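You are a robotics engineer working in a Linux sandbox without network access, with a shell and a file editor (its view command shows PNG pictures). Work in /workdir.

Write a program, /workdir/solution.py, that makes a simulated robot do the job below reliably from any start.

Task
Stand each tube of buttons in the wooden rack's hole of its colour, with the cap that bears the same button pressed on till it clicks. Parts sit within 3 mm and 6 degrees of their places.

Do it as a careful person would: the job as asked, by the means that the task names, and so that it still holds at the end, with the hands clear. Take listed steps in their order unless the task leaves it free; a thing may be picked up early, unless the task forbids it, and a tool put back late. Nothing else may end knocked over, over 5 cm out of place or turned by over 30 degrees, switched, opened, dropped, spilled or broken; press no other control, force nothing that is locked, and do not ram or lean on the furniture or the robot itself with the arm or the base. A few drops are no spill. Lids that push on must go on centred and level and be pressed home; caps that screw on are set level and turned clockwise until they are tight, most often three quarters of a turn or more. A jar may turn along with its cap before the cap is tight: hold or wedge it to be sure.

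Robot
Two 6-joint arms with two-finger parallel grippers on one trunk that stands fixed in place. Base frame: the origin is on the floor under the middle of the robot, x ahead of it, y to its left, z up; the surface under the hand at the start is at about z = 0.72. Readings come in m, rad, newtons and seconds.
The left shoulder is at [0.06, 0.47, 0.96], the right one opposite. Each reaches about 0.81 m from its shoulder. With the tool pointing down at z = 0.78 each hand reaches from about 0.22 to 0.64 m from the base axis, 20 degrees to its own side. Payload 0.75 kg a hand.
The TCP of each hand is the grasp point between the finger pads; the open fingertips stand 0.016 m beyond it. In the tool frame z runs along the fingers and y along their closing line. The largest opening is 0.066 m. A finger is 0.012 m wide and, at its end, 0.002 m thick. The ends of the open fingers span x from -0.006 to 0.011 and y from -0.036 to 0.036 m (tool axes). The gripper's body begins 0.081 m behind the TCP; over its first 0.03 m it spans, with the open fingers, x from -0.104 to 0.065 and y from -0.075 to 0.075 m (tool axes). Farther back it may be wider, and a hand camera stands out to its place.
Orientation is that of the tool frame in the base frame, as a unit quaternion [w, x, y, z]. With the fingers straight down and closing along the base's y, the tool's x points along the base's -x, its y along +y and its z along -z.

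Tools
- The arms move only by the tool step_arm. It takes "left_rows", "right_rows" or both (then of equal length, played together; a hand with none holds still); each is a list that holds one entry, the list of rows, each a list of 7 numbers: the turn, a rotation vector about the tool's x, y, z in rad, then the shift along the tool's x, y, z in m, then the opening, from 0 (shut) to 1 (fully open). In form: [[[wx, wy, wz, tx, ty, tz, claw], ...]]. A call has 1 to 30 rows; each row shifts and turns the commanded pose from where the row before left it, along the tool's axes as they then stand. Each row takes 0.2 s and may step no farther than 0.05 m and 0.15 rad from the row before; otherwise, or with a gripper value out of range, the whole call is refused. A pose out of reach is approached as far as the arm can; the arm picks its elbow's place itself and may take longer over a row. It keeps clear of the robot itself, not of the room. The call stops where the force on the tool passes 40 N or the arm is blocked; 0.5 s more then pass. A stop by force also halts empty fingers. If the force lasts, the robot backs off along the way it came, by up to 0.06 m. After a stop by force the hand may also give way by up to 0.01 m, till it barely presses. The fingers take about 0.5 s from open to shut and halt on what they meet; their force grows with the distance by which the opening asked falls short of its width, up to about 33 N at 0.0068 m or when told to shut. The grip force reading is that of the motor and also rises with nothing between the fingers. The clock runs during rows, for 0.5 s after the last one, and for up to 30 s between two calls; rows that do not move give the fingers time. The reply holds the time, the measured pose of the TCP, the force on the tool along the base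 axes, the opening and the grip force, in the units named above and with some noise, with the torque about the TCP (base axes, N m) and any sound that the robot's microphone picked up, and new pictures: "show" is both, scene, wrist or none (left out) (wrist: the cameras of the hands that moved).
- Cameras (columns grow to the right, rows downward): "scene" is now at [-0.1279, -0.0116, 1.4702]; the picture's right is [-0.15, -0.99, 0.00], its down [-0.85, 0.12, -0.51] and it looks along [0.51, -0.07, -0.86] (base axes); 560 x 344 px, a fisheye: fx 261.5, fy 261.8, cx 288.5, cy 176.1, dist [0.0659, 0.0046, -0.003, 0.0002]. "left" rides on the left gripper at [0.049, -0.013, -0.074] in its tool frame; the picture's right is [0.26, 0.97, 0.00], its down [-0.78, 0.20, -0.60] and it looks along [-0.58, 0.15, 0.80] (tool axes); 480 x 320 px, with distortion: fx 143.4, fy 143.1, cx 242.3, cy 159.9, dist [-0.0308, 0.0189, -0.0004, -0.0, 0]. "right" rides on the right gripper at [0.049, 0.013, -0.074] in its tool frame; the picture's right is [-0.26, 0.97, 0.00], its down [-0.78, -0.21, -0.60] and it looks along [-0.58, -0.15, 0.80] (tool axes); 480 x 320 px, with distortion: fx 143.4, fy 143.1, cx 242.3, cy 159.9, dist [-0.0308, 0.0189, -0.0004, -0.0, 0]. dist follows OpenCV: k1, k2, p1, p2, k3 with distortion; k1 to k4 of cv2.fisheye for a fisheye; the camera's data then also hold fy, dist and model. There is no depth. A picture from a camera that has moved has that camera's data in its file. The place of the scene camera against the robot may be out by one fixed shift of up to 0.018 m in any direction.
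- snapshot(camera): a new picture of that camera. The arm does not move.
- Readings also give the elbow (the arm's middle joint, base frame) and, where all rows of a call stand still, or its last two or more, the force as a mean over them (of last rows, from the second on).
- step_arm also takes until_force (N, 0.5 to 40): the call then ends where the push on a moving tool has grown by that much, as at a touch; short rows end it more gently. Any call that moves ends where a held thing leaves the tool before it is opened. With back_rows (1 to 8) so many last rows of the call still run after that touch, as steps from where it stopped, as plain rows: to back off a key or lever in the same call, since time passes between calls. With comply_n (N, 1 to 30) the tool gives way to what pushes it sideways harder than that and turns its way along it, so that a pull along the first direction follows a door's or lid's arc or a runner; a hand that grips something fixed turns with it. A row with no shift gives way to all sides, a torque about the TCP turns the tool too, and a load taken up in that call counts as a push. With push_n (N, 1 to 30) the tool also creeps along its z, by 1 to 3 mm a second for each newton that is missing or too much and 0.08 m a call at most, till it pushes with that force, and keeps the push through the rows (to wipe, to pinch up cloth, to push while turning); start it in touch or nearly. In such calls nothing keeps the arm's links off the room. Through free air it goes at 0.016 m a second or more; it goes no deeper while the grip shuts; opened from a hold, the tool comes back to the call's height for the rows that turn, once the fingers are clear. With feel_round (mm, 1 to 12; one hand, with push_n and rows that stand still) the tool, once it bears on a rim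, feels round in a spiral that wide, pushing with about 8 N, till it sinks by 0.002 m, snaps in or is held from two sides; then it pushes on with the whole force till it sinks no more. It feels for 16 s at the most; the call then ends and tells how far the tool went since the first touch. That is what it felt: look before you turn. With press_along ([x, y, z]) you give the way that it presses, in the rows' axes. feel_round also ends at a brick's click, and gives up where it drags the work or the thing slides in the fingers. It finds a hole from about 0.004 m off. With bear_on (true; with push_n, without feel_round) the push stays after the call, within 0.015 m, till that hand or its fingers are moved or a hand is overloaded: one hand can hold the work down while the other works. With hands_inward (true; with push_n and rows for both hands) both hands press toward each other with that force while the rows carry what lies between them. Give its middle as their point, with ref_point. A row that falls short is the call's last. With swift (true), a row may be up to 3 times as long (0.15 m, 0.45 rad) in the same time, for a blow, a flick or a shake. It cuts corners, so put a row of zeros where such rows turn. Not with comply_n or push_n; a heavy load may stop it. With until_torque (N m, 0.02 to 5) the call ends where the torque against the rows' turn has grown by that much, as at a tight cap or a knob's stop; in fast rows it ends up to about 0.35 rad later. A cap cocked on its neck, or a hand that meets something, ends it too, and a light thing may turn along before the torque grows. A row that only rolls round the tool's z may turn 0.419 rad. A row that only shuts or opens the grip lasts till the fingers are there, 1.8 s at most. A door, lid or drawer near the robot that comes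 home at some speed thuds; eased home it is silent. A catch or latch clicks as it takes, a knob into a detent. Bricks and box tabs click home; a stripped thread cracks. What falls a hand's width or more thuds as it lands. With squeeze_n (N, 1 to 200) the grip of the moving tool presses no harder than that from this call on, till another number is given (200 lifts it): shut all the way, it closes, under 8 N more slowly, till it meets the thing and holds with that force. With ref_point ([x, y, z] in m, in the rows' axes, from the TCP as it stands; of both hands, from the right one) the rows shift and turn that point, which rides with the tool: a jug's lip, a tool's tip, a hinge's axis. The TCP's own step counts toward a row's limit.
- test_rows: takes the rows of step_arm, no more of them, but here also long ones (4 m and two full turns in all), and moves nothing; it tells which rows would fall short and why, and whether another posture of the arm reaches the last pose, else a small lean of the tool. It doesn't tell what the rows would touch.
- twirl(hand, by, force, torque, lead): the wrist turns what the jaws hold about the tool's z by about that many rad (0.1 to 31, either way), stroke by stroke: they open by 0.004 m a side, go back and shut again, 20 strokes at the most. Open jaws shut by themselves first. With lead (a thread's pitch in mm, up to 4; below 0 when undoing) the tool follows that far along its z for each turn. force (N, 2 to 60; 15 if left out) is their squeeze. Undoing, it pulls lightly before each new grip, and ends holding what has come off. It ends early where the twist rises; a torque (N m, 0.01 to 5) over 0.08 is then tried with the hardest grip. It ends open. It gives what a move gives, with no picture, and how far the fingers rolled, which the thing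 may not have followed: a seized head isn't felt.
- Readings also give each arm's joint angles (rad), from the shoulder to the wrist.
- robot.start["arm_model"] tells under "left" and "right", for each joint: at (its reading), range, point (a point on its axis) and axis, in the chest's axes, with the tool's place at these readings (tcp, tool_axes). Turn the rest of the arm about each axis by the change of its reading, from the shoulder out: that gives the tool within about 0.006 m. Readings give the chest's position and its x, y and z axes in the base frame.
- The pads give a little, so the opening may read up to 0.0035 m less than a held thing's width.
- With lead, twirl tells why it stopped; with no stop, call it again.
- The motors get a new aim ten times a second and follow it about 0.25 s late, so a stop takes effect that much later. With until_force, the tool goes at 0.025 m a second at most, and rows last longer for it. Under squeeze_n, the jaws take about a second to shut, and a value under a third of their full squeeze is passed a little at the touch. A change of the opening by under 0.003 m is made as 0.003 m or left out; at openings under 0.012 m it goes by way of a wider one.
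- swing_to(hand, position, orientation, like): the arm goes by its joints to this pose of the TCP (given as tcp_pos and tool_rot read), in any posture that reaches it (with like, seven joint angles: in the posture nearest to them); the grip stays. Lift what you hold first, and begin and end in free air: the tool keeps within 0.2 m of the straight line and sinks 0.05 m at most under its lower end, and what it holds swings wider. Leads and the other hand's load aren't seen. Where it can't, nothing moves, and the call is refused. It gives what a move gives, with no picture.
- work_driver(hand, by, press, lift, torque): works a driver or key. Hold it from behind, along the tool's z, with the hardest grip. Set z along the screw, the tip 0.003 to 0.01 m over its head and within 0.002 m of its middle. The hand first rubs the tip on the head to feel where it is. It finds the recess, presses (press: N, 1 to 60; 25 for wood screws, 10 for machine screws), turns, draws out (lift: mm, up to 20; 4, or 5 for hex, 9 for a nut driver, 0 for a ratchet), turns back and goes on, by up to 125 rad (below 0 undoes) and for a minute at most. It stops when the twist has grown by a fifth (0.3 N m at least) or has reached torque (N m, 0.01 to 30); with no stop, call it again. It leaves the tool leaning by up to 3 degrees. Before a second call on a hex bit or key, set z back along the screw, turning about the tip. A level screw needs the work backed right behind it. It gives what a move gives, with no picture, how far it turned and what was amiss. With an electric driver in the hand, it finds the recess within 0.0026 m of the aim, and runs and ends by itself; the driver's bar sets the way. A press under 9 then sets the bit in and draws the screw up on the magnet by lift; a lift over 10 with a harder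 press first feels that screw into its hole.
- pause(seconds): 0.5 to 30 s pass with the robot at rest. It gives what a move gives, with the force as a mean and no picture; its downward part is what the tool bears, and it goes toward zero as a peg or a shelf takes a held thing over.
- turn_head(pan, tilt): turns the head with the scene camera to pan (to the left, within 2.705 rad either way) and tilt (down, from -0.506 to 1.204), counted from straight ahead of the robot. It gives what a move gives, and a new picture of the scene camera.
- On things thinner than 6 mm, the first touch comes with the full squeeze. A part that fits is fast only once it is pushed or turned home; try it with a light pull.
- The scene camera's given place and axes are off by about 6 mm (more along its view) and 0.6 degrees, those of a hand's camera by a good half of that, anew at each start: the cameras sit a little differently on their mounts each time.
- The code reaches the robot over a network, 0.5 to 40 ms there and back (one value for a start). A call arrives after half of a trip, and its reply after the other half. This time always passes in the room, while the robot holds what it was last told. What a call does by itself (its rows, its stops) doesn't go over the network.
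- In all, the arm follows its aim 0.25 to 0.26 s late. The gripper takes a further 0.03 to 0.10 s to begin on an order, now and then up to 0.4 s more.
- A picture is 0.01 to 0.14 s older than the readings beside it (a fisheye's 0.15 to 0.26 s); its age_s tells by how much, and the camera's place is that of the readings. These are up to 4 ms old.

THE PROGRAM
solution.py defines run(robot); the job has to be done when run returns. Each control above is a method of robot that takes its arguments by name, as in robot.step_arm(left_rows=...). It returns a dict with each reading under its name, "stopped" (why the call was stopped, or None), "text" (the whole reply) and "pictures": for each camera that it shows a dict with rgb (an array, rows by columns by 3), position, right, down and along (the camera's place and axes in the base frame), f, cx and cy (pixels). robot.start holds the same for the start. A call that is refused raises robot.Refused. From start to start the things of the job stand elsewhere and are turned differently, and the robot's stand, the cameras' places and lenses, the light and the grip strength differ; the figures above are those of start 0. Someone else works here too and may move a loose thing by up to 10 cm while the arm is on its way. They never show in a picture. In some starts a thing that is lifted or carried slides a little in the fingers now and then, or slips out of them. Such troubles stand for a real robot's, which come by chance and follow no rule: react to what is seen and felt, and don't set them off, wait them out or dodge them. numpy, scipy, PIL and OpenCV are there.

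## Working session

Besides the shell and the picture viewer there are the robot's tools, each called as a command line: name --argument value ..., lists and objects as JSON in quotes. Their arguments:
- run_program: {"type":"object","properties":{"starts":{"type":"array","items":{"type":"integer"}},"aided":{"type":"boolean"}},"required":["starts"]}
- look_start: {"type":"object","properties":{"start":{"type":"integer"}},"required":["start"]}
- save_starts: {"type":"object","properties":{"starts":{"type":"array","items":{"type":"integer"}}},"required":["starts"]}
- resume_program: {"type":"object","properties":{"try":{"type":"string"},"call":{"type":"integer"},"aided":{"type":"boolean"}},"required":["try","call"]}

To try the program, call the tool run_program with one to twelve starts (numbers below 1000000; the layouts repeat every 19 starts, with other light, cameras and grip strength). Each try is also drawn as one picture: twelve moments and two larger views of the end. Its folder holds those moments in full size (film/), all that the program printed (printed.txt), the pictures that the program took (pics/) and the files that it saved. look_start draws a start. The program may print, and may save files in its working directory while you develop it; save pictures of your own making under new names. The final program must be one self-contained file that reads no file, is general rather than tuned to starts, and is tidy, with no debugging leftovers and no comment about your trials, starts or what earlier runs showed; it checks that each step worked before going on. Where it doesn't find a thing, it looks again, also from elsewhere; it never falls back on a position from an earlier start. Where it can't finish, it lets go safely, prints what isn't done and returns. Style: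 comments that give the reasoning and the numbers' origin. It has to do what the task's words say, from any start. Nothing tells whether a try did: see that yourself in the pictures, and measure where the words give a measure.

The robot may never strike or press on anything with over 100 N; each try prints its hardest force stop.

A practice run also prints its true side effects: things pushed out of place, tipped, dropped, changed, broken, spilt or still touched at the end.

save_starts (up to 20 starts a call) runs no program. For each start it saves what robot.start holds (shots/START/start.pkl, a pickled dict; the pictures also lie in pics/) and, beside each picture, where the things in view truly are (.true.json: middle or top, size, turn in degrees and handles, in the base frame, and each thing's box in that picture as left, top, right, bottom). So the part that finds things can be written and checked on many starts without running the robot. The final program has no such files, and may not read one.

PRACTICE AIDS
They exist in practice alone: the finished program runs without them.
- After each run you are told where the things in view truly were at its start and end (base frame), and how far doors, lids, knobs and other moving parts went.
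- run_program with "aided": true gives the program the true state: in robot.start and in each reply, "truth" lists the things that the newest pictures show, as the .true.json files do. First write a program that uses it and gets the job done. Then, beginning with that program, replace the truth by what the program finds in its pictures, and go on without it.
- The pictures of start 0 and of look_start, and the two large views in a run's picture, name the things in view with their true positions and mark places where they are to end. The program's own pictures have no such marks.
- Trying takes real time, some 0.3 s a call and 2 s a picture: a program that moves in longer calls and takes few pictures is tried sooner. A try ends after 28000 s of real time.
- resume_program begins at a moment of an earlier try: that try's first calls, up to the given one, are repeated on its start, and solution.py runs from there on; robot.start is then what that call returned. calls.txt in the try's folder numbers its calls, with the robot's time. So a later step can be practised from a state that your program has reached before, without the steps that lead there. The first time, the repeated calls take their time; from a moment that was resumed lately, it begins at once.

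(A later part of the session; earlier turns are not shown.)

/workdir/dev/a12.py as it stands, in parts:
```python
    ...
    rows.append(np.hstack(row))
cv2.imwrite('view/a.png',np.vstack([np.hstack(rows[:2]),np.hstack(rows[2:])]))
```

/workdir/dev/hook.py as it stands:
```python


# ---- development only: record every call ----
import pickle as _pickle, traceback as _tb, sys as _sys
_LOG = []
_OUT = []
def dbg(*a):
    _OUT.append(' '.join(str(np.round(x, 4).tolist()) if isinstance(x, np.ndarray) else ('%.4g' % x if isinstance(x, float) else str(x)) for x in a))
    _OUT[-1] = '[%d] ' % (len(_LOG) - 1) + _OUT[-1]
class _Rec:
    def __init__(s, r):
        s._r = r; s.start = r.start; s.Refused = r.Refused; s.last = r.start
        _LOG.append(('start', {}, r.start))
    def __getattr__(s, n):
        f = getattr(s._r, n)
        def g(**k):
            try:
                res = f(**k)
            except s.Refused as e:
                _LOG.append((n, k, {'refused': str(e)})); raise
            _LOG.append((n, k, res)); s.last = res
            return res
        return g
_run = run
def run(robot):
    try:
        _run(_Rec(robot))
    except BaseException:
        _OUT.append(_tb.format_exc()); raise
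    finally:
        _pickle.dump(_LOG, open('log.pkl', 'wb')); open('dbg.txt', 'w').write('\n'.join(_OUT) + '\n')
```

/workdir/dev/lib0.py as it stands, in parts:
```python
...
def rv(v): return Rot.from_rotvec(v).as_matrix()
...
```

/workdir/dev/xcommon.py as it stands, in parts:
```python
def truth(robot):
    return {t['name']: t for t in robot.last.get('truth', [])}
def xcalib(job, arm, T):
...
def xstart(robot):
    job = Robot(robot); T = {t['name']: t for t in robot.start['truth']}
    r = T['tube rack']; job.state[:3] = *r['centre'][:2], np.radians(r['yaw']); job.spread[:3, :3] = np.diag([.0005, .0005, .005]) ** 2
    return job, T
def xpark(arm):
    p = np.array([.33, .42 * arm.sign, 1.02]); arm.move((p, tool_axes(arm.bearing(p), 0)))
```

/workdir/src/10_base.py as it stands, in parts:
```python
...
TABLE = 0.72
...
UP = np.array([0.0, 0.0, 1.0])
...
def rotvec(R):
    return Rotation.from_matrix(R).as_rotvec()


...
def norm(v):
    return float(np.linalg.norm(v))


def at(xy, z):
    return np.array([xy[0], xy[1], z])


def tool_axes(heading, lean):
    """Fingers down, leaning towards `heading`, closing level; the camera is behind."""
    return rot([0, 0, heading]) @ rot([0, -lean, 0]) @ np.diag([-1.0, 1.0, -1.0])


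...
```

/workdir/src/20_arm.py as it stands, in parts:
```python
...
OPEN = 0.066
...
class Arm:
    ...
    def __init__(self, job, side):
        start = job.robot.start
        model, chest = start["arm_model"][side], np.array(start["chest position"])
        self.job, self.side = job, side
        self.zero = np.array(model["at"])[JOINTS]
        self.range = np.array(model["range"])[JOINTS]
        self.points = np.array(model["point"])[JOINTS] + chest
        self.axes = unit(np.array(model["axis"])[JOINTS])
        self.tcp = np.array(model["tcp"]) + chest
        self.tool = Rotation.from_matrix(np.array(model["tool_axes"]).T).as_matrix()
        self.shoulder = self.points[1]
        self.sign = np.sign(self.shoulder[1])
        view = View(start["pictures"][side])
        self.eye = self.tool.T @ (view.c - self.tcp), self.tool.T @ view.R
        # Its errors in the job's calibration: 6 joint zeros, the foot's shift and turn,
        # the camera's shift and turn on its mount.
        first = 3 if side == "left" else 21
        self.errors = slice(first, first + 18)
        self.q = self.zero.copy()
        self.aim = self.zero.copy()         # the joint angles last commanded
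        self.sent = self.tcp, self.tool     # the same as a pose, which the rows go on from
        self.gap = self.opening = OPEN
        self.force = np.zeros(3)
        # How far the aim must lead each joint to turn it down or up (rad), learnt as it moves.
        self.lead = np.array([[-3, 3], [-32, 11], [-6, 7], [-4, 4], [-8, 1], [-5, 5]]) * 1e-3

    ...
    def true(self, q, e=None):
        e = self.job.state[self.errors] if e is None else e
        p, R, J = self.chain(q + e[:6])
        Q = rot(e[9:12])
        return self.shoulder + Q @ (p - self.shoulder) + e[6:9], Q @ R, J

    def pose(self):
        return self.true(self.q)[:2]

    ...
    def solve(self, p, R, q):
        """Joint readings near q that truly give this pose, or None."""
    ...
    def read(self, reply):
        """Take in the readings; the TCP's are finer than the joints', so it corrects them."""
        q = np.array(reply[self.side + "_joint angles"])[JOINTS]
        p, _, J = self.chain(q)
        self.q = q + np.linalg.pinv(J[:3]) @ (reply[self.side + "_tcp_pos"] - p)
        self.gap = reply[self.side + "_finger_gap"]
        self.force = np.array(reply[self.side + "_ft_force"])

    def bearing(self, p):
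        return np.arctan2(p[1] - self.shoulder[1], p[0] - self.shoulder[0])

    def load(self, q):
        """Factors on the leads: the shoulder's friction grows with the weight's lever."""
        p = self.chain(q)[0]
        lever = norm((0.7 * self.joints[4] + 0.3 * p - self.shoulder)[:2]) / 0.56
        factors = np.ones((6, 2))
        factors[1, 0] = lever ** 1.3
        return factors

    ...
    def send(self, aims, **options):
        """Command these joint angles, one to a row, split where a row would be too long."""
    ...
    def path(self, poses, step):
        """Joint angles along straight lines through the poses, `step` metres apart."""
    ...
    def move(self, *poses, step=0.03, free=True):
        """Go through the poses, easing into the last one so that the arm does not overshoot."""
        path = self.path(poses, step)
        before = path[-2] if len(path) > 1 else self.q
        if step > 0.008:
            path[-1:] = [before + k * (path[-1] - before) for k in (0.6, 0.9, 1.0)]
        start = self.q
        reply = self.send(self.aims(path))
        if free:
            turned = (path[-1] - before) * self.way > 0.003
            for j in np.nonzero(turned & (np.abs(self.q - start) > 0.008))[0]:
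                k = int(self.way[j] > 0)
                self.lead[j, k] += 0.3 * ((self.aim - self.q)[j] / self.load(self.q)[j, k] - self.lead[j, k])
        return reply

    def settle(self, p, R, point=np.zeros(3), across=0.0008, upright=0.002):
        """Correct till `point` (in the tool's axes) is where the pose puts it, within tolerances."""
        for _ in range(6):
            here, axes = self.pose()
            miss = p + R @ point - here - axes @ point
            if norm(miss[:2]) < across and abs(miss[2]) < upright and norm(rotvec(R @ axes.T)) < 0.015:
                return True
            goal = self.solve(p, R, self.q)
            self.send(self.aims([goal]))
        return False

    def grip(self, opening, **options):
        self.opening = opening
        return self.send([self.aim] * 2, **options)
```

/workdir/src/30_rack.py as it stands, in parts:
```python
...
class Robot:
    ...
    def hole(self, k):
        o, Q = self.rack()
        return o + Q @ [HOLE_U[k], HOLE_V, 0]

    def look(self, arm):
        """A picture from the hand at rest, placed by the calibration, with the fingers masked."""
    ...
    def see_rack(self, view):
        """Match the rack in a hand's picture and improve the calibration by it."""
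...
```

```bash
cd /workdir; d=$(ls -d runs/*_start0 | tail -1); cat $d/dbg.txt
```

```text
[3] calib left True True (np.int64(401), 411) [4.9395, -1.1232, -2.332, 41.2003, 77.7918, -21.6314] miss [-0.24, -1.865, -3.681]
[5] calib left True True (np.int64(340), 352) [-0.9079, -0.2567, -0.2282, -2.1505, 2.3629, 0.3259] miss [-0.1833, 0.1004, 0.1951]
[7] calib left None True (np.int64(292), 296) [0.6353, 1.1278, 1.178, -2.0857, 3.8828, 0.0307] miss [0.7001, -0.7321, -0.0374]
[9] calib left None True (np.int64(289), 293) [0.3035, 0.3047, -0.2958, 1.1872, -0.8294, -1.5973] miss [-0.0342, -0.0374, 0.362]
[9] [0.555, 0.03, -1.6048] [14.5723, 3.1106, 6.5534, -79.6288, 6.2435, 2.5789, 0.1422, -7.5084, 1.9914, 5.0303, -3.4503, -2.3524, 0.503, 3.9965, 0.8394, -3.1379, -1.9876, -2.3184]
[13] blue button tube True [0.3583, 0.214, 1.7343] True (np.int64(337), 346) [-0.7878, 0.4651, 0.4319, 0.2138, 0.3612, 1.6918]
[21] blue button tube False [-0.0681, -0.7546, 0.8034] True (np.int64(116), 123) [-0.2485, 0.21, -0.019, 0.0241, 1.6407, -0.147]
[26] blue button tube True [-0.301, -0.2111, 0.1195] True (np.int64(51), 56) [-0.1107, 0.1384, -0.1225, -0.746, 0.5964, 0.3411]
[35] red button tube False [3.5407, 1.73, 0.1543] True (np.int64(272), 310) [-0.4353, 0.1835, 0.1106, 1.9168, 1.0674, 0.9583]
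[43] red button tube False [2.4789, 2.1854, 0.1762] True (np.int64(252), 285) [-0.0405, 0.0402, 0.0706, 1.0399, -0.2362, 0.2002]
[51] red button tube False [3.1194, 1.4412, -0.2268] True (np.int64(224), 261) [0.0853, -0.0082, 0.0098, -0.1162, 0.5987, -0.7637]
[60] green button cap False [3.0523, 2.6735, -0.3687] True (np.int64(281), 322) [-0.0364, 0.4197, -0.0364, 1.2811, -0.9312, 0.2824]
[68] green button cap False [3.8426, 1.7595, 0.8277] True (np.int64(223), 264) [0.1367, 0.062, -0.2011, 1.0544, -0.2351, -0.6836]
[76] green button cap False [3.8391, 2.163, 1.0092] True (np.int64(145), 194) [-0.0691, -0.0551, -0.0596, 0.2666, 0.4157, -0.1641]
[85] green button cap False [1.6903, 0.6565, 0.6443] True (np.int64(186), 209) [0.1835, 0.5151, -0.4559, 0.9307, -1.3283, 0.2157]
[88] green button cap True [0.5918, -0.3894, 0.7388] True (np.int64(65), 87) [0.0891, 0.1201, 0.0222, 0.7514, -0.0365, 0.0617]
[95] green button cap True [0.6327, 0.3348, 0.2066] False None [0.0, 0.0, 0.0, 0.0, 0.0, 0.0]
[95] [[-1.4662, 2.807], [-32.9328, 12.5177], [-6.8771, 10.4202], [-7.1035, 3.6263], [-12.0451, 1.5853], [-3.5478, 6.5386]]
```

```bash
cd /workdir; cat > dev/a14.py <<'EOF'
import sys,pickle; sys.path.insert(0,'dev')
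from lib0 import *; from kin import Kin
np.set_printoptions(precision=1,suppress=True,linewidth=250,floatmode='fixed')
L=pickle.load(open(sys.argv[1]+'/log.pkl','rb')); h=sys.argv[2]; K=Kin(L[0][2],h); p,R=K.p.copy(),K.R.copy(); qp=K.at
for i,(n,k,r) in enumerate(L):
    if n=='step_arm' and h+'_rows' in k:
        for row in k[h+'_rows'][0]: p=p+R@row[3:6]; R=R@rv(row[:3])
        q=np.array(r[h+'_joint angles'])[K.k]; qc=K.ik(p,R,q)
        if int(sys.argv[3])<=i<=int(sys.argv[4]): print(i,len(k[h+'_rows'][0]),'t',r['time_s'],'dq',np.int32((q-qp)*1e3),'e',np.int32(np.round((qc-q)*1e3)),'dp',(r[h+'_tcp_pos']-p)*1e3,'F',r[h+'_ft_force'],r[h+'_torque'],r['stopped'] or '')
        qp=q
EOF
python3 dev/a14.py runs/006_start0 left 20 62; cat > dev/show.py <<'EOF'
import sys,pickle,cv2,numpy as np,glob
# show.py run idx,idx,.. scale cols [x0,y0,x1,y1]
L=pickle.load(open(sorted(glob.glob('runs/'+sys.argv[1]+'*/log.pkl'))[-1],'rb')); s=float(sys.argv[3]); cols=int(sys.argv[4]); ims=[]
for i in map(int,sys.argv[2].split(',')):
    while not L[i][2].get('pictures'): i-=1
    for c,p in L[i][2]['pictures'].items():
        im=p['rgb'][:,:,::-1]
        if len(sys.argv)>5: x0,y0,x1,y1=map(int,sys.argv[5].split(',')); im=im[y0:y1,x0:x1]
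        elif c=='scene': im=cv2.resize(im,(480,320))
        im=cv2.resize(im,None,fx=s,fy=s,interpolation=cv2.INTER_CUBIC); cv2.putText(im,str(i),(4,im.shape[0]-6),0,.6,(0,0,255),2); ims.append(im)
while len(ims)%cols: ims.append(ims[0]*0)
cv2.imwrite('view/a.png',np.vstack([np.hstack(ims[i:i+cols]) for i in range(0,len(ims),cols)]))
EOF
python3 dev/show.py 006 21,26,51,76,88,95 3.2 3 150,10,320,170
```

```text
20 1 t 25.9 dq [ 0  0  0  1  0 -1] e [  0  12   3 -23  -5  21] dp [ 1.2 -1.5  6.5] F [0.2, 0.0, 4.2] [0.1, 0.16, -0.04] 
22 5 t 27.6 dq [  0  59  11  81 -70 -86] e [  0  15   6 -77  -7  73] dp [ 3.1 -4.0  8.6] F [3.7, -1.3, 6.0] [0.12, 0.36, -0.11] 
23 1 t 28.4 dq [  0   2   0 -31   6  32] e [  1  14  -9 -43  -3  43] dp [-1.8 -0.2  4.2] F [-13.3, 5.1, 3.4] [-0.09, -0.29, 0.1] 
24 1 t 29.1 dq [  0   2  -2 -13  -4  21] e [  1  12  -7 -29  -9  21] dp [-2.5  0.1  3.3] F [-11.2, 5.8, 5.2] [0.05, 0.38, -0.02] 
25 1 t 29.9 dq [ 0 -2  0 -9  0  7] e [  1  -4  -7 -20  -4  14] dp [-4.0  1.3 -5.0] F [-4.9, 2.4, -1.4] [0.0, 0.13, 0.02] 
27 12 t 33.0 dq [ 349  -44 -445 -132 1035  126] e [  4  15 -10  -2   4   0] dp [0.2 2.2 4.4] F [-12.8, 12.0, -3.1] [-0.19, -0.3, 0.03] 
28 5 t 34.5 dq [  3  35  28   2 -65   1] e [  1  15  11   2  -9 -10] dp [ 2.6 -1.2  9.4] F [2.5, -1.3, 5.6] [0.28, 0.24, -0.05] 
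29 1 t 35.3 dq [ 0  2  2  0  0 -5] e [ 1 13 10  3 -4 -4] dp [ 3.9 -2.2  8.7] F [2.6, -2.0, 5.9] [0.01, 0.05, 0.03] 
30 1 t 36.0 dq [0 0 0 0 2 0] e [ 0 -5  9  3  0 -4] dp [ 2.5 -1.2  0.1] F [4.6, -4.4, 0.5] [-0.2, -0.35, -0.02] 
31 1 t 36.8 dq [ 0  0  0  5  0 -1] e [  1  -6   1  -2 -12  -3] dp [-1.7  1.7 -2.2] F [-6.2, 4.7, -2.9] [0.12, 0.05, -0.02] 
32 1 t 37.5 dq [0 0 0 0 0 0] e [  1  -6   2  -2 -12  -3] dp [-1.5  1.5 -2.2] F [-5.7, 5.2, -2.4] [0.06, 0.02, 0.0] 
33 1 t 38.3 dq [0 0 0 0 0 0] e [  1  -6   1  -2 -12  -3] dp [-1.6  1.5 -2.2] F [-4.6, 3.7, -2.3] [0.09, 0.05, 0.02] 
34 1 t 39.0 dq [ 2  0  0 -5 -6  1] e [-1 -7  1  3 -5 -4] dp [-0.3  0.9 -2.6] F [1.5, -0.3, 0.3] [0.18, 0.28, -0.02] 
36 7 t 41.1 dq [   2   73   44    2 -117   -1] e [-2 14  9  3 -7 -4] dp [ 2.7 -2.6  8.6] F [3.0, -2.8, 4.5] [0.26, 0.19, -0.02] 
37 1 t 41.9 dq [-4  0  0  3  0 -5] e [-2 -6  1  0  4  0] dp [-0.3 -0.9 -2.6] F [2.4, -2.4, -2.1] [-0.18, -0.27, 0.02] 
38 1 t 42.6 dq [0 0 0 0 4 0] e [ 1 -6  2  0  0  0] dp [ 0.2  0.3 -2.4] F [-0.5, 0.2, -0.5] [-0.07, -0.14, -0.06] 
39 1 t 43.4 dq [0 0 0 0 0 0] e [ 1 -6  1  0 -4  0] dp [-0.5  0.8 -2.4] F [-1.9, 2.1, -1.4] [0.05, 0.12, -0.01] 
40 1 t 44.1 dq [0 0 0 0 0 0] e [ 1 -6  1  0 -4  0] dp [-0.4  0.8 -2.3] F [-2.2, 1.4, -0.9] [0.05, 0.17, 0.0] 
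41 1 t 44.9 dq [0 0 0 0 0 0] e [ 1 -6  1  0 -4  0] dp [-0.4  0.9 -2.3] F [-1.7, 1.9, -1.5] [0.07, 0.13, 0.01] 
42 1 t 45.6 dq [ 0  0 -2  0  0  0] e [ 1 -6  3  0 -4  0] dp [-0.5  0.8 -2.3] F [-1.6, 1.6, -0.4] [0.03, 0.16, 0.02] 
44 5 t 47.3 dq [  2  46  14   0 -59   3] e [ -1  13  12   0 -12  -2] dp [ 3.0 -2.9  8.9] F [0.1, -0.7, 4.3] [0.29, 0.23, -0.05] 
45 1 t 48.0 dq [  0   0   4   0 -10   0] e [ 0 -6  8  1 -2 -3] dp [ 1.7 -0.7 -1.0] F [8.5, -8.3, 0.0] [0.23, 0.24, -0.01] 
46 1 t 48.8 dq [ 0  0 -6  0 10  0] e [ 0 -5 -2  1 -2 -3] dp [-1.5  2.1 -3.3] F [-8.4, 8.4, -3.2] [-0.28, -0.24, 0.04] 
47 1 t 49.5 dq [  0   0   4   0 -10   0] e [ 0 -6 11  1 -2 -3] dp [ 2.1 -1.4 -0.3] F [9.3, -7.4, 0.0] [0.18, 0.26, -0.02] 
48 1 t 50.3 dq [0 0 2 0 0 0] e [ 0 -5  0  1  8 -3] dp [ 1.3 -0.4 -2.3] F [3.6, -2.9, -2.1] [-0.13, -0.12, 0.02] 
49 1 t 51.0 dq [0 0 0 0 0 0] e [ 0 -6  1  1  8 -3] dp [ 1.4 -0.6 -2.3] F [3.3, -3.4, -1.7] [-0.18, -0.12, 0.0] 
50 1 t 51.8 dq [0 0 0 0 0 0] e [ 0 -6  1  1  8 -3] dp [ 1.5 -0.5 -2.3] F [3.4, -2.4, -1.5] [-0.13, -0.12, 0.01] 
52 9 t 54.3 dq [  91   74 -486   -5  415    3] e [ 2 12 -6  3  4 -1] dp [0.9 1.5 4.3] F [-14.1, 16.6, -2.7] [-0.22, -0.26, 0.03] 
53 9 t 56.6 dq [   2   84   88   -2 -171    5] e [ -1  10  15   7 -12  -8] dp [ 2.8 -2.5  9.4] F [3.3, -3.6, 6.0] [0.31, 0.18, -0.01] 
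54 1 t 57.4 dq [ 0  0  0  4 -1 -1] e [ -3 -34  18   2 -12  -6] dp [ -1.3  -0.1 -12.8] F [8.6, -9.8, -4.3] [0.05, 0.05, 0.05] 
55 1 t 58.1 dq [ 0 -2  6  0 -2  0] e [  0 -32  11   2  -3  -6] dp [ -0.0   1.3 -13.7] F [17.6, -18.5, -4.1] [0.25, 0.23, 0.02] 
56 1 t 58.9 dq [ 0 -1 -2 -2  5  0] e [  0 -31   4   4 -10  -6] dp [ -2.3   3.8 -14.9] F [-3.9, 4.9, -6.8] [-0.29, -0.28, 0.02] 
57 1 t 59.6 dq [ 0  0 -2  0 -3  0] e [ -3  -9   4   4 -12  -6] dp [-2.0  1.4 -4.2] F [-4.6, 4.8, -0.5] [0.27, 0.29, 0.0] 
58 1 t 60.3 dq [ 0  0  0  0 -6 -2] e [ 0 -8 15  4 -5 -4] dp [ 2.3 -0.8 -0.6] F [5.6, -5.0, -0.5] [-0.13, -0.12, 0.0] 
59 1 t 61.1 dq [0 0 4 0 4 0] e [ 0 -9 11  4  2 -4] dp [ 2.3 -1.5 -1.9] F [8.0, -8.9, -0.7] [-0.24, -0.24, -0.01] 
61 7 t 63.2 dq [  0  75  20   4 -95   0] e [  1  10  15   0 -13  -4] dp [ 2.7 -3.7  9.1] F [2.1, -3.3, 5.7] [0.29, 0.17, -0.02] 
62 1 t 63.9 dq [ 0  0  0 -2  0 -2] e [ -2 -33  16   3 -13  -2] dp [ -2.3   1.5 -12.9] F [6.3, -8.3, -7.1] [-0.29, -0.2, 0.04] 
```

View /workdir/view/a.png

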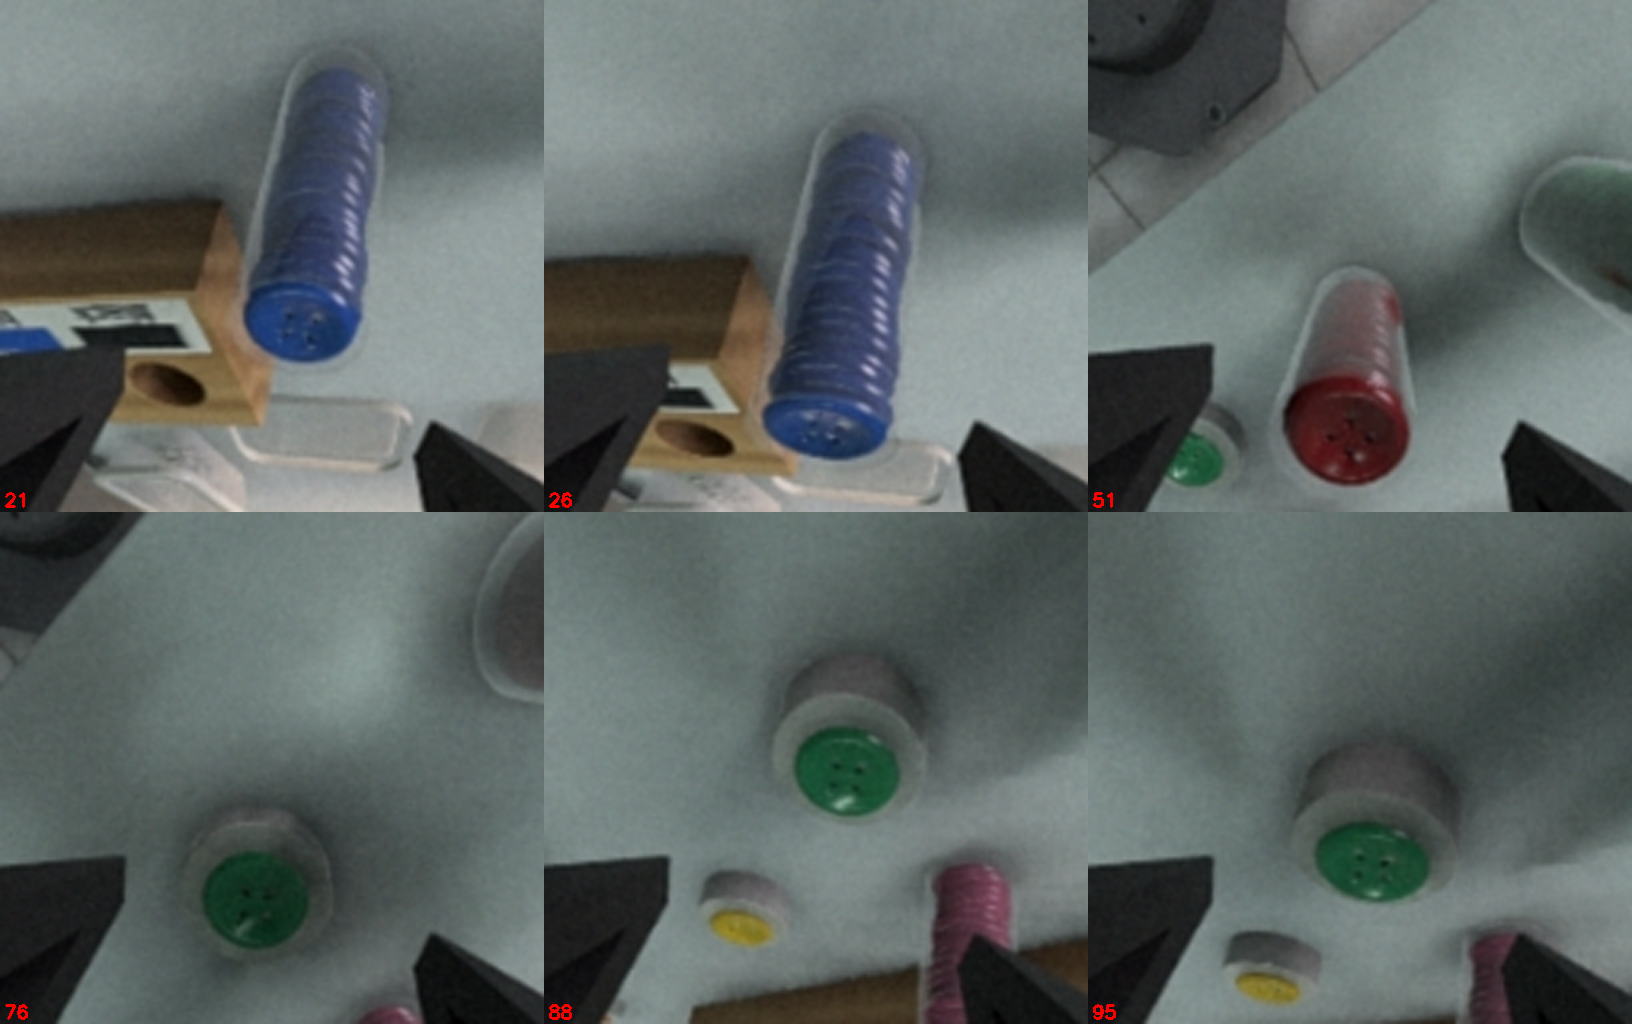

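```bash
cd /workdir; python3 - <<'EOF'
s=open('src/20_arm.py').read()
a=s.index("    def settle("); b=s.index("    def grip(")
s=s[:a]+'''    def settle(self, p, R, point=np.zeros(3), across=0.0007, upright=0.002):
        """Correct till `point` (in the tool's axes) is where the pose puts it, within tolerances."""
        last = self.way
        for _ in range(8):
            here, axes, J = self.true(self.q)
            miss = np.r_[p + R @ point - here - axes @ point, rotvec(R @ axes.T)]
            if norm(miss[:2]) < across and abs(miss[2]) < upright and norm(miss[3:]) < 0.02:
                return True
            # The big joints stick at steps of about 2 mrad. Those that are within a step stay
            # put, and the wrist makes up for them at the cost of a fraction of a degree.
            J[:3] += np.cross(J[3:].T, axes @ point).T
            weight = np.array([1, 1, across / upright, 0.03, 0.03, 0.03])
            turn = np.linalg.solve(J, miss)
            use = np.abs(turn) > [0.0016, 0.003, 0.003, 0, 0, 0.008]
            turn = np.zeros(6)
            turn[use] = np.linalg.lstsq(J[:, use] * weight[:, None], miss * weight, rcond=None)[0]
            way = np.sign(turn) * (np.abs(turn) > 0.001)
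            lead = self.lead * self.load(self.q)
            fresh = self.q + turn + np.where(way > 0, lead[:, 1], lead[:, 0])
            # A joint that fell short is already at the end of its dead band: push on from there.
            self.send([np.where(way == 0, self.aim, np.where(way == last, self.aim + turn, fresh))])
            last = self.way = np.where(way == 0, last, way)
        return False

'''+s[b:]
s=s.replace('''        if free:
            turned''','''        if free and abs(self.q[4]) > 0.3:
            turned''')
s=s.replace('''                self.lead[j, k] += 0.3 * ((self.aim - self.q)[j] / self.load(self.q)[j, k] - self.lead[j, k])''','''                seen = (self.aim - self.q)[j] / self.load(self.q)[j, k]
                self.lead[j, k] += 0.3 * np.clip(seen - self.lead[j, k], -0.008, 0.008)''')
s=s.replace("        self.force = np.zeros(3)\n","        self.force = np.zeros(3)\n        self.way = np.zeros(6)              # the way each joint last turned\n",1)
open('src/20_arm.py','w').write(s)
EOF
cat >> dev/xcommon.py <<'EOF'
def xheading(arm, pts, lean):
    best = None
    for d in np.arange(-1.2, 1.21, .15):
        R = tool_axes(arm.bearing(pts[0]) + d, lean); q = np.array([arm.zero[0], .4, 1.3, -d * 0, .8, 0]); c = abs(d)
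        for p in pts:
            q = arm.solve(p, R, q)
            if q is None or q[2] < .3: c = 99; break
            c += 20 * max(0, .4 - q[4])
        if best is None or c < best[0]: best = c, R
    dbg('heading cost', best[0])
    return best[1]
def tr(robot, name):
    t = truth(robot).get(name); return (np.array(t['centre']), t.get('tilt')) if t else None
def xgo(arm, p, R, z=.89):
    p0, R0 = arm.pose(); arm.move((at(p0, max(z, p0[2])), R0), (at(p, z), R), (p, R))
def sound(r): return [l for l in r['text'].split('\n') if not l.startswith(('left_', 'right_', 'chest', 'head', 'time', 'left j', 'right j'))]
EOF
cat > dev/e5.py <<'EOF'


def run(robot):
    job, T = xstart(robot); L, Rt = job.arms
    xpark(Rt); xcalib(job, L, T)
    for name, k, lean in (('green', 2, .55), ('blue', 1, .2)):
        c = np.array(T[name + ' button tube']['centre']); g = at(c, .787)
        R = xheading(L, [at(g, .89), g], lean)
        xgo(L, g + .04 * UP, R); L.settle(g + .04 * UP, R); job.see_rack(job.look(L))
        L.move((g, R), step=.008); dbg('settle', L.settle(g, R), (L.pose()[0] - g) * 1e3); job.look(L)
        p, Rr = L.pose(); foot = Rr.T @ (at(c, TABLE) - p); ax = Rr.T @ UP; foot[1] = 0
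        r = L.grip(0); dbg('grip', L.gap, r['left_grip_force'], (L.pose()[0] - p) * 1e3, sound(r)); job.look(L); dbg(tr(robot, name + ' button tube'))
        L.move((at(g, .89), R), step=.015); job.look(L); dbg(tr(robot, name + ' button tube'), L.pose()[0] + L.pose()[1] @ (foot + .04 * ax))
        H = job.hole(k); R = xheading(L, [at(H, .89), at(H, .79)], lean)
        for dz in (.025, .005):
            p = H + dz * UP - R @ foot
            if dz > .01: xgo(L, p, R)
            else: L.move((p, R), step=.005)
            ok = L.settle(p, R, foot); v = job.look(L); s = job.see_rack(v)
            dbg('hover', ok, s, getattr(v, 'fix', np.zeros(6)) * 1e3, (L.pose()[0] + L.pose()[1] @ foot - H) * 1e3, tr(robot, name + ' button tube'), H)
        L.settle(p, R, foot)
        for dz in (-.005, -.02, -.035, -.044):
            r = L.move((H + dz * UP - R @ foot, R), step=.004, free=False); job.look(L)
            dbg('in', dz, (L.pose()[0] + L.pose()[1] @ foot - H) * 1e3, L.force, tr(robot, name + ' button tube'), sound(r))
        L.grip(.05); job.look(L); dbg(tr(robot, name + ' button tube'))
        p, R = L.pose(); L.move((p + .045 * UP, R), step=.01); L.grip(OPEN); job.look(L); dbg(tr(robot, name + ' button tube'))
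    name, k, lean = 'green', 2, .55
    c = np.array(T[name + ' button cap']['centre']); R = xheading(L, [at(c, .89), at(c, .735)], lean)
    g = at(c, .7275) - R @ [.003, 0, .011]
    xgo(L, g + .04 * UP, R); L.settle(g + .04 * UP, R); job.look(L)
    L.move((g, R), step=.006); dbg('settle', L.settle(g, R, upright=.001), (L.pose()[0] - g) * 1e3); job.look(L)
    p, Rr = L.pose(); foot = Rr.T @ (at(c, TABLE) - p); foot[1] = 0
    r = L.grip(0); dbg('grip', L.gap, r['left_grip_force'], (L.pose()[0] - p) * 1e3, sound(r)); job.look(L); dbg(tr(robot, name + ' button cap'))
    L.move((at(g, .87), R), step=.015); job.look(L); dbg(tr(robot, name + ' button cap'), L.pose()[0] + L.pose()[1] @ foot)
    H = at(job.hole(k), .81); R = xheading(L, [at(H, .87), at(H, .79)], lean)
    p = H + .02 * UP - R @ foot; xgo(L, p, R, .87); L.settle(p, R, foot); job.see_rack(job.look(L))
    dbg(tr(robot, name + ' button cap'), tr(robot, name + ' button tube'), H)
    p = H + .004 * UP - R @ foot; L.move((p, R), step=.005); L.settle(p, R, foot); job.look(L)
    for dz in (-.002, -.008, -.014, -.02, -.03, -.04, -.05):
        r = L.move((H + dz * UP - R @ foot, R), step=.003, free=False); job.look(L)
        dbg('on', dz, (L.pose()[0] + L.pose()[1] @ foot - H) * 1e3, L.force, tr(robot, name + ' button cap'), tr(robot, name + ' button tube'), sound(r))
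    p, R = L.pose(); L.move((p, R), free=False); L.grip(.055); L.move((p + .04 * UP, R), step=.01); job.look(L); dbg(tr(robot, name + ' button cap'), tr(robot, name + ' button tube'))
EOF
cat src/10_base.py src/20_arm.py src/30_rack.py dev/xcommon.py dev/e5.py dev/hook.py > solution.py; python3 -m py_compile solution.py
```

```text
(no output)
```

run_program --starts '[0]' --aided true

```text
start 0: the program crashed; ended at 126 s after 132 calls; force stops 1, the hardest at 40 N; side effects: tb green cap is still touched; picture: runs/007_start0/film.png
truly, at the start (base frame, m): tube rack middle [0.555, 0.03, 0.742], turned -92.0 degrees; black button tube middle [0.357, -0.077, 0.76], turned -72.0 degrees; blue button tube middle [0.5, 0.263, 0.76], turned -12.0 degrees; green button tube middle [0.392, 0.215, 0.76], turned 117.0 degrees; yellow button tube middle [0.502, 0.369, 0.76], turned 13.0 degrees; orange button tube middle [0.404, 0.347, 0.76], turned 119.0 degrees; red button tube middle [0.384, 0.145, 0.76], turned -68.0 degrees; pink button tube middle [0.462, 0.066, 0.76], turned -122.0 degrees; black button cap middle [0.483, -0.294, 0.728], turned -72.0 degrees; blue button cap middle [0.414, -0.304, 0.728], turned 63.0 degrees; green button cap middle [0.395, 0.065, 0.728], turned -45.0 degrees; yellow button cap middle [0.433, -0.017, 0.728], turned 105.0 degrees; orange button cap middle [0.472, -0.23, 0.728], turned -162.0 degrees; red button cap middle [0.562, -0.236, 0.728], turned 6.0 degrees; pink button cap middle [0.43, -0.152, 0.728], turned 45.0 degrees; thread spool middle [0.62, -0.21, 0.741], turned -90.0 degrees
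truly, at the end (base frame, m): tube rack middle [0.557, 0.029, 0.745], turned -92.0 degrees; black button tube middle [0.357, -0.077, 0.76], turned -72.0 degrees; blue button tube middle [0.575, 0.132, 0.776], turned -21.0 degrees; green button tube middle [0.574, 0.079, 0.777], turned 151.0 degrees; yellow button tube middle [0.502, 0.369, 0.76], turned 13.0 degrees; orange button tube middle [0.404, 0.347, 0.76], turned 119.0 degrees; red button tube middle [0.384, 0.145, 0.76], turned -69.0 degrees; pink button tube middle [0.462, 0.066, 0.76], turned -122.0 degrees; black button cap middle [0.483, -0.294, 0.728], turned -72.0 degrees; blue button cap middle [0.414, -0.304, 0.728], turned 63.0 degrees; green button cap middle [0.579, 0.076, 0.815], turned -67.0 degrees; yellow button cap middle [0.433, -0.017, 0.728], turned 105.0 degrees; orange button cap middle [0.472, -0.23, 0.728], turned -162.0 degrees; red button cap middle [0.562, -0.236, 0.728], turned 6.0 degrees; pink button cap middle [0.43, -0.152, 0.728], turned 45.0 degrees; shirt button tub lid middle [0.73, 0.11, 0.759], turned -82.0 degrees
Traceback (most recent call last):
  File "solution.py", line 669, in run
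    _run(_Rec(robot))
    ~~~~^^^^^^^^^^^^^
  File "solution.py", line 640, in run
    r = L.move((H + dz * UP - R @ foot, R), step=.003, free=False); job.look(L)
  File "solution.py", line 292, in move
    reply = self.send(self.aims(path))
  File "solution.py", line 268, in send
    raise Trouble(f"the {self.side} arm was stopped: {reply['stopped']}")
<run_path>.Trouble: the left arm was stopped: stopped in row 15 (left hand): the force on the tool passed its limit at 40 N (the readings are from after the stop); the commanded pose is now the measured one
```

```bash
cd /workdir; d=$(ls -d runs/*_start0 | tail -1); tail -n +6 $d/dbg.txt | sed 's/array//g; s/  */ /g'
```

```text
[9] heading cost 0.6
[19] settle True [-0.12, 0.1226, -0.1913]
[21] grip 0.0283 32.5 [0.5176, -0.3368, 0.3692] []
[22] (([0.393, 0.216, 0.76 ]), 0)
[24] (([0.39 , 0.216, 0.86 ]), 1) [0.3902, 0.2149, 0.8606]
[24] heading cost 6.661e-16
[34] hover False True [0.1587, -0.2343, -0.5507, -0.3856, 0.8836, -1.9072] [-0.0131, 0.8664, 23.2923] (([0.566, 0.083, 0.827]), 0) [0.5665, 0.0817, 0.764]
[44] hover False True [0.1569, 0.1645, -0.2284, -0.8981, -1.9038, 0.6109] [-0.9839, -0.8529, 4.5096] (([0.565, 0.081, 0.808]), 0) [0.5665, 0.0817, 0.764]
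[47] in -0.005 [0.0018, -0.5117, -6.2887] [1.9, -1.9, 4.9] (([0.566, 0.082, 0.797]), 0) []
[49] in -0.02 [-0.0498, -0.6216, -19.6664] [4.4, -3.2, 5.3] (([0.566, 0.082, 0.784]), 0) []
[51] in -0.035 [1.4883, -2.0862, -29.8656] [-8.4, 5.6, 8.8] (([0.567, 0.081, 0.774]), 0) []
[53] in -0.044 [3.0322, -2.8911, -30.3438] [-20.0, 15.4, 17.5] (([0.568, 0.08 , 0.774]), 0) []
[55] (([0.567, 0.08 , 0.774]), 0)
[58] (([0.567, 0.08 , 0.774]), 0)
[58] heading cost 6.661e-16
[62] settle True [0.0254, 0.3982, -0.9329]
[64] grip 0.0283 32.4 [-0.3209, -0.4795, -0.124] []
[65] (([0.5 , 0.263, 0.76 ]), 0)
[67] (([0.498, 0.263, 0.861]), 1) [0.4985, 0.2632, 0.8606]
[67] heading cost 6.661e-16
[73] hover True True [-0.1393, -0.3213, 0.2762, -1.6036, -0.0369, 0.8845] [-0.0672, 0.0226, 24.1075] (([0.568, 0.134, 0.828]), 0) [0.5683, 0.1336, 0.764]
[83] hover False True [0.1204, -0.297, 0.059, -0.6507, -1.3579, 2.3973] [2.0362, -1.3978, 8.8196] (([0.57 , 0.132, 0.813]), 0) [0.5683, 0.1336, 0.764]
[93] in -0.005 [0.2961, -0.6193, -4.6427] [7.6, -3.9, 4.8] (([0.568, 0.133, 0.799]), 1) []
[95] in -0.02 [1.1747, 0.2894, -20.753] [6.3, -3.2, 4.6] (([0.569, 0.134, 0.783]), 0) []
[97] in -0.035 [2.655, -1.1445, -30.3603] [16.1, -9.0, 13.6] (([0.57 , 0.133, 0.774]), 0) []
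[99] in -0.044 [2.8821, -1.7211, -30.5901] [5.6, -3.8, 19.9] (([0.57 , 0.133, 0.774]), 0) []
[101] (([0.57 , 0.133, 0.774]), 0)
[104] (([0.57 , 0.133, 0.774]), 0)
[104] heading cost 0.6
[109] settle True [0.266, -0.4797, 0.6753]
[111] grip 0.0356 32.6 [0.2091, 1.2094, 0.1647] []
[112] (([0.395, 0.067, 0.728]), 0)
[114] (([0.394, 0.068, 0.856]), 1) [0.3945, 0.0666, 0.8487]
[114] heading cost 6.661e-16
[117] (([0.566, 0.082, 0.838]), 0) (([0.567, 0.08 , 0.774]), 0) [0.5665, 0.0817, 0.81]
[121] on -0.002 [0.7758, -0.997, 1.9383] [-6.2, 4.5, 7.3] (([0.567, 0.081, 0.82 ]), 1) (([0.567, 0.08 , 0.774]), 0) []
[123] on -0.008 [0.8394, -1.2144, -4.5552] [1.8, -1.9, 7.1] (([0.567, 0.081, 0.814]), 1) (([0.567, 0.08 , 0.774]), 0) []
[125] on -0.014 [1.9063, -1.9519, -4.7354] [-10.8, 8.3, 10.2] (([0.568, 0.08 , 0.814]), 1) (([0.568, 0.08 , 0.774]), 0) []
[127] on -0.02 [3.6357, -3.4643, -4.3524] [-0.2, 1.1, 15.6] (([0.57 , 0.079, 0.814]), 1) (([0.569, 0.08 , 0.774]), 3) []
[129] on -0.03 [6.6082, -5.1914, -4.9166] [-5.1, 3.2, 20.8] (([0.572, 0.077, 0.814]), 3) (([0.569, 0.08 , 0.775]), 5) []
[131] on -0.04 [8.7301, -5.8712, -5.8726] [-13.2, 10.5, 25.1] (([0.574, 0.077, 0.814]), 7) (([0.571, 0.079, 0.776]), 7) ['heard: snap']
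Traceback (most recent call last):
 File "solution.py", line 669, in run
 _run(_Rec(robot))
 ~~~~^^^^^^^^^^^^^
 File "solution.py", line 640, in run
 r = L.move((H + dz * UP - R @ foot, R), step=.003, free=False); job.look(L)
 File "solution.py", line 292, in move
 reply = self.send(self.aims(path))
 File "solution.py", line 268, in send
 raise Trouble(f"the {self.side} arm was stopped: {reply['stopped']}")
<run_path>.Trouble: the left arm was stopped: stopped in row 15 (left hand): the force on the tool passed its limit at 40 N (the readings are from after the stop); the commanded pose is now the measured one
```

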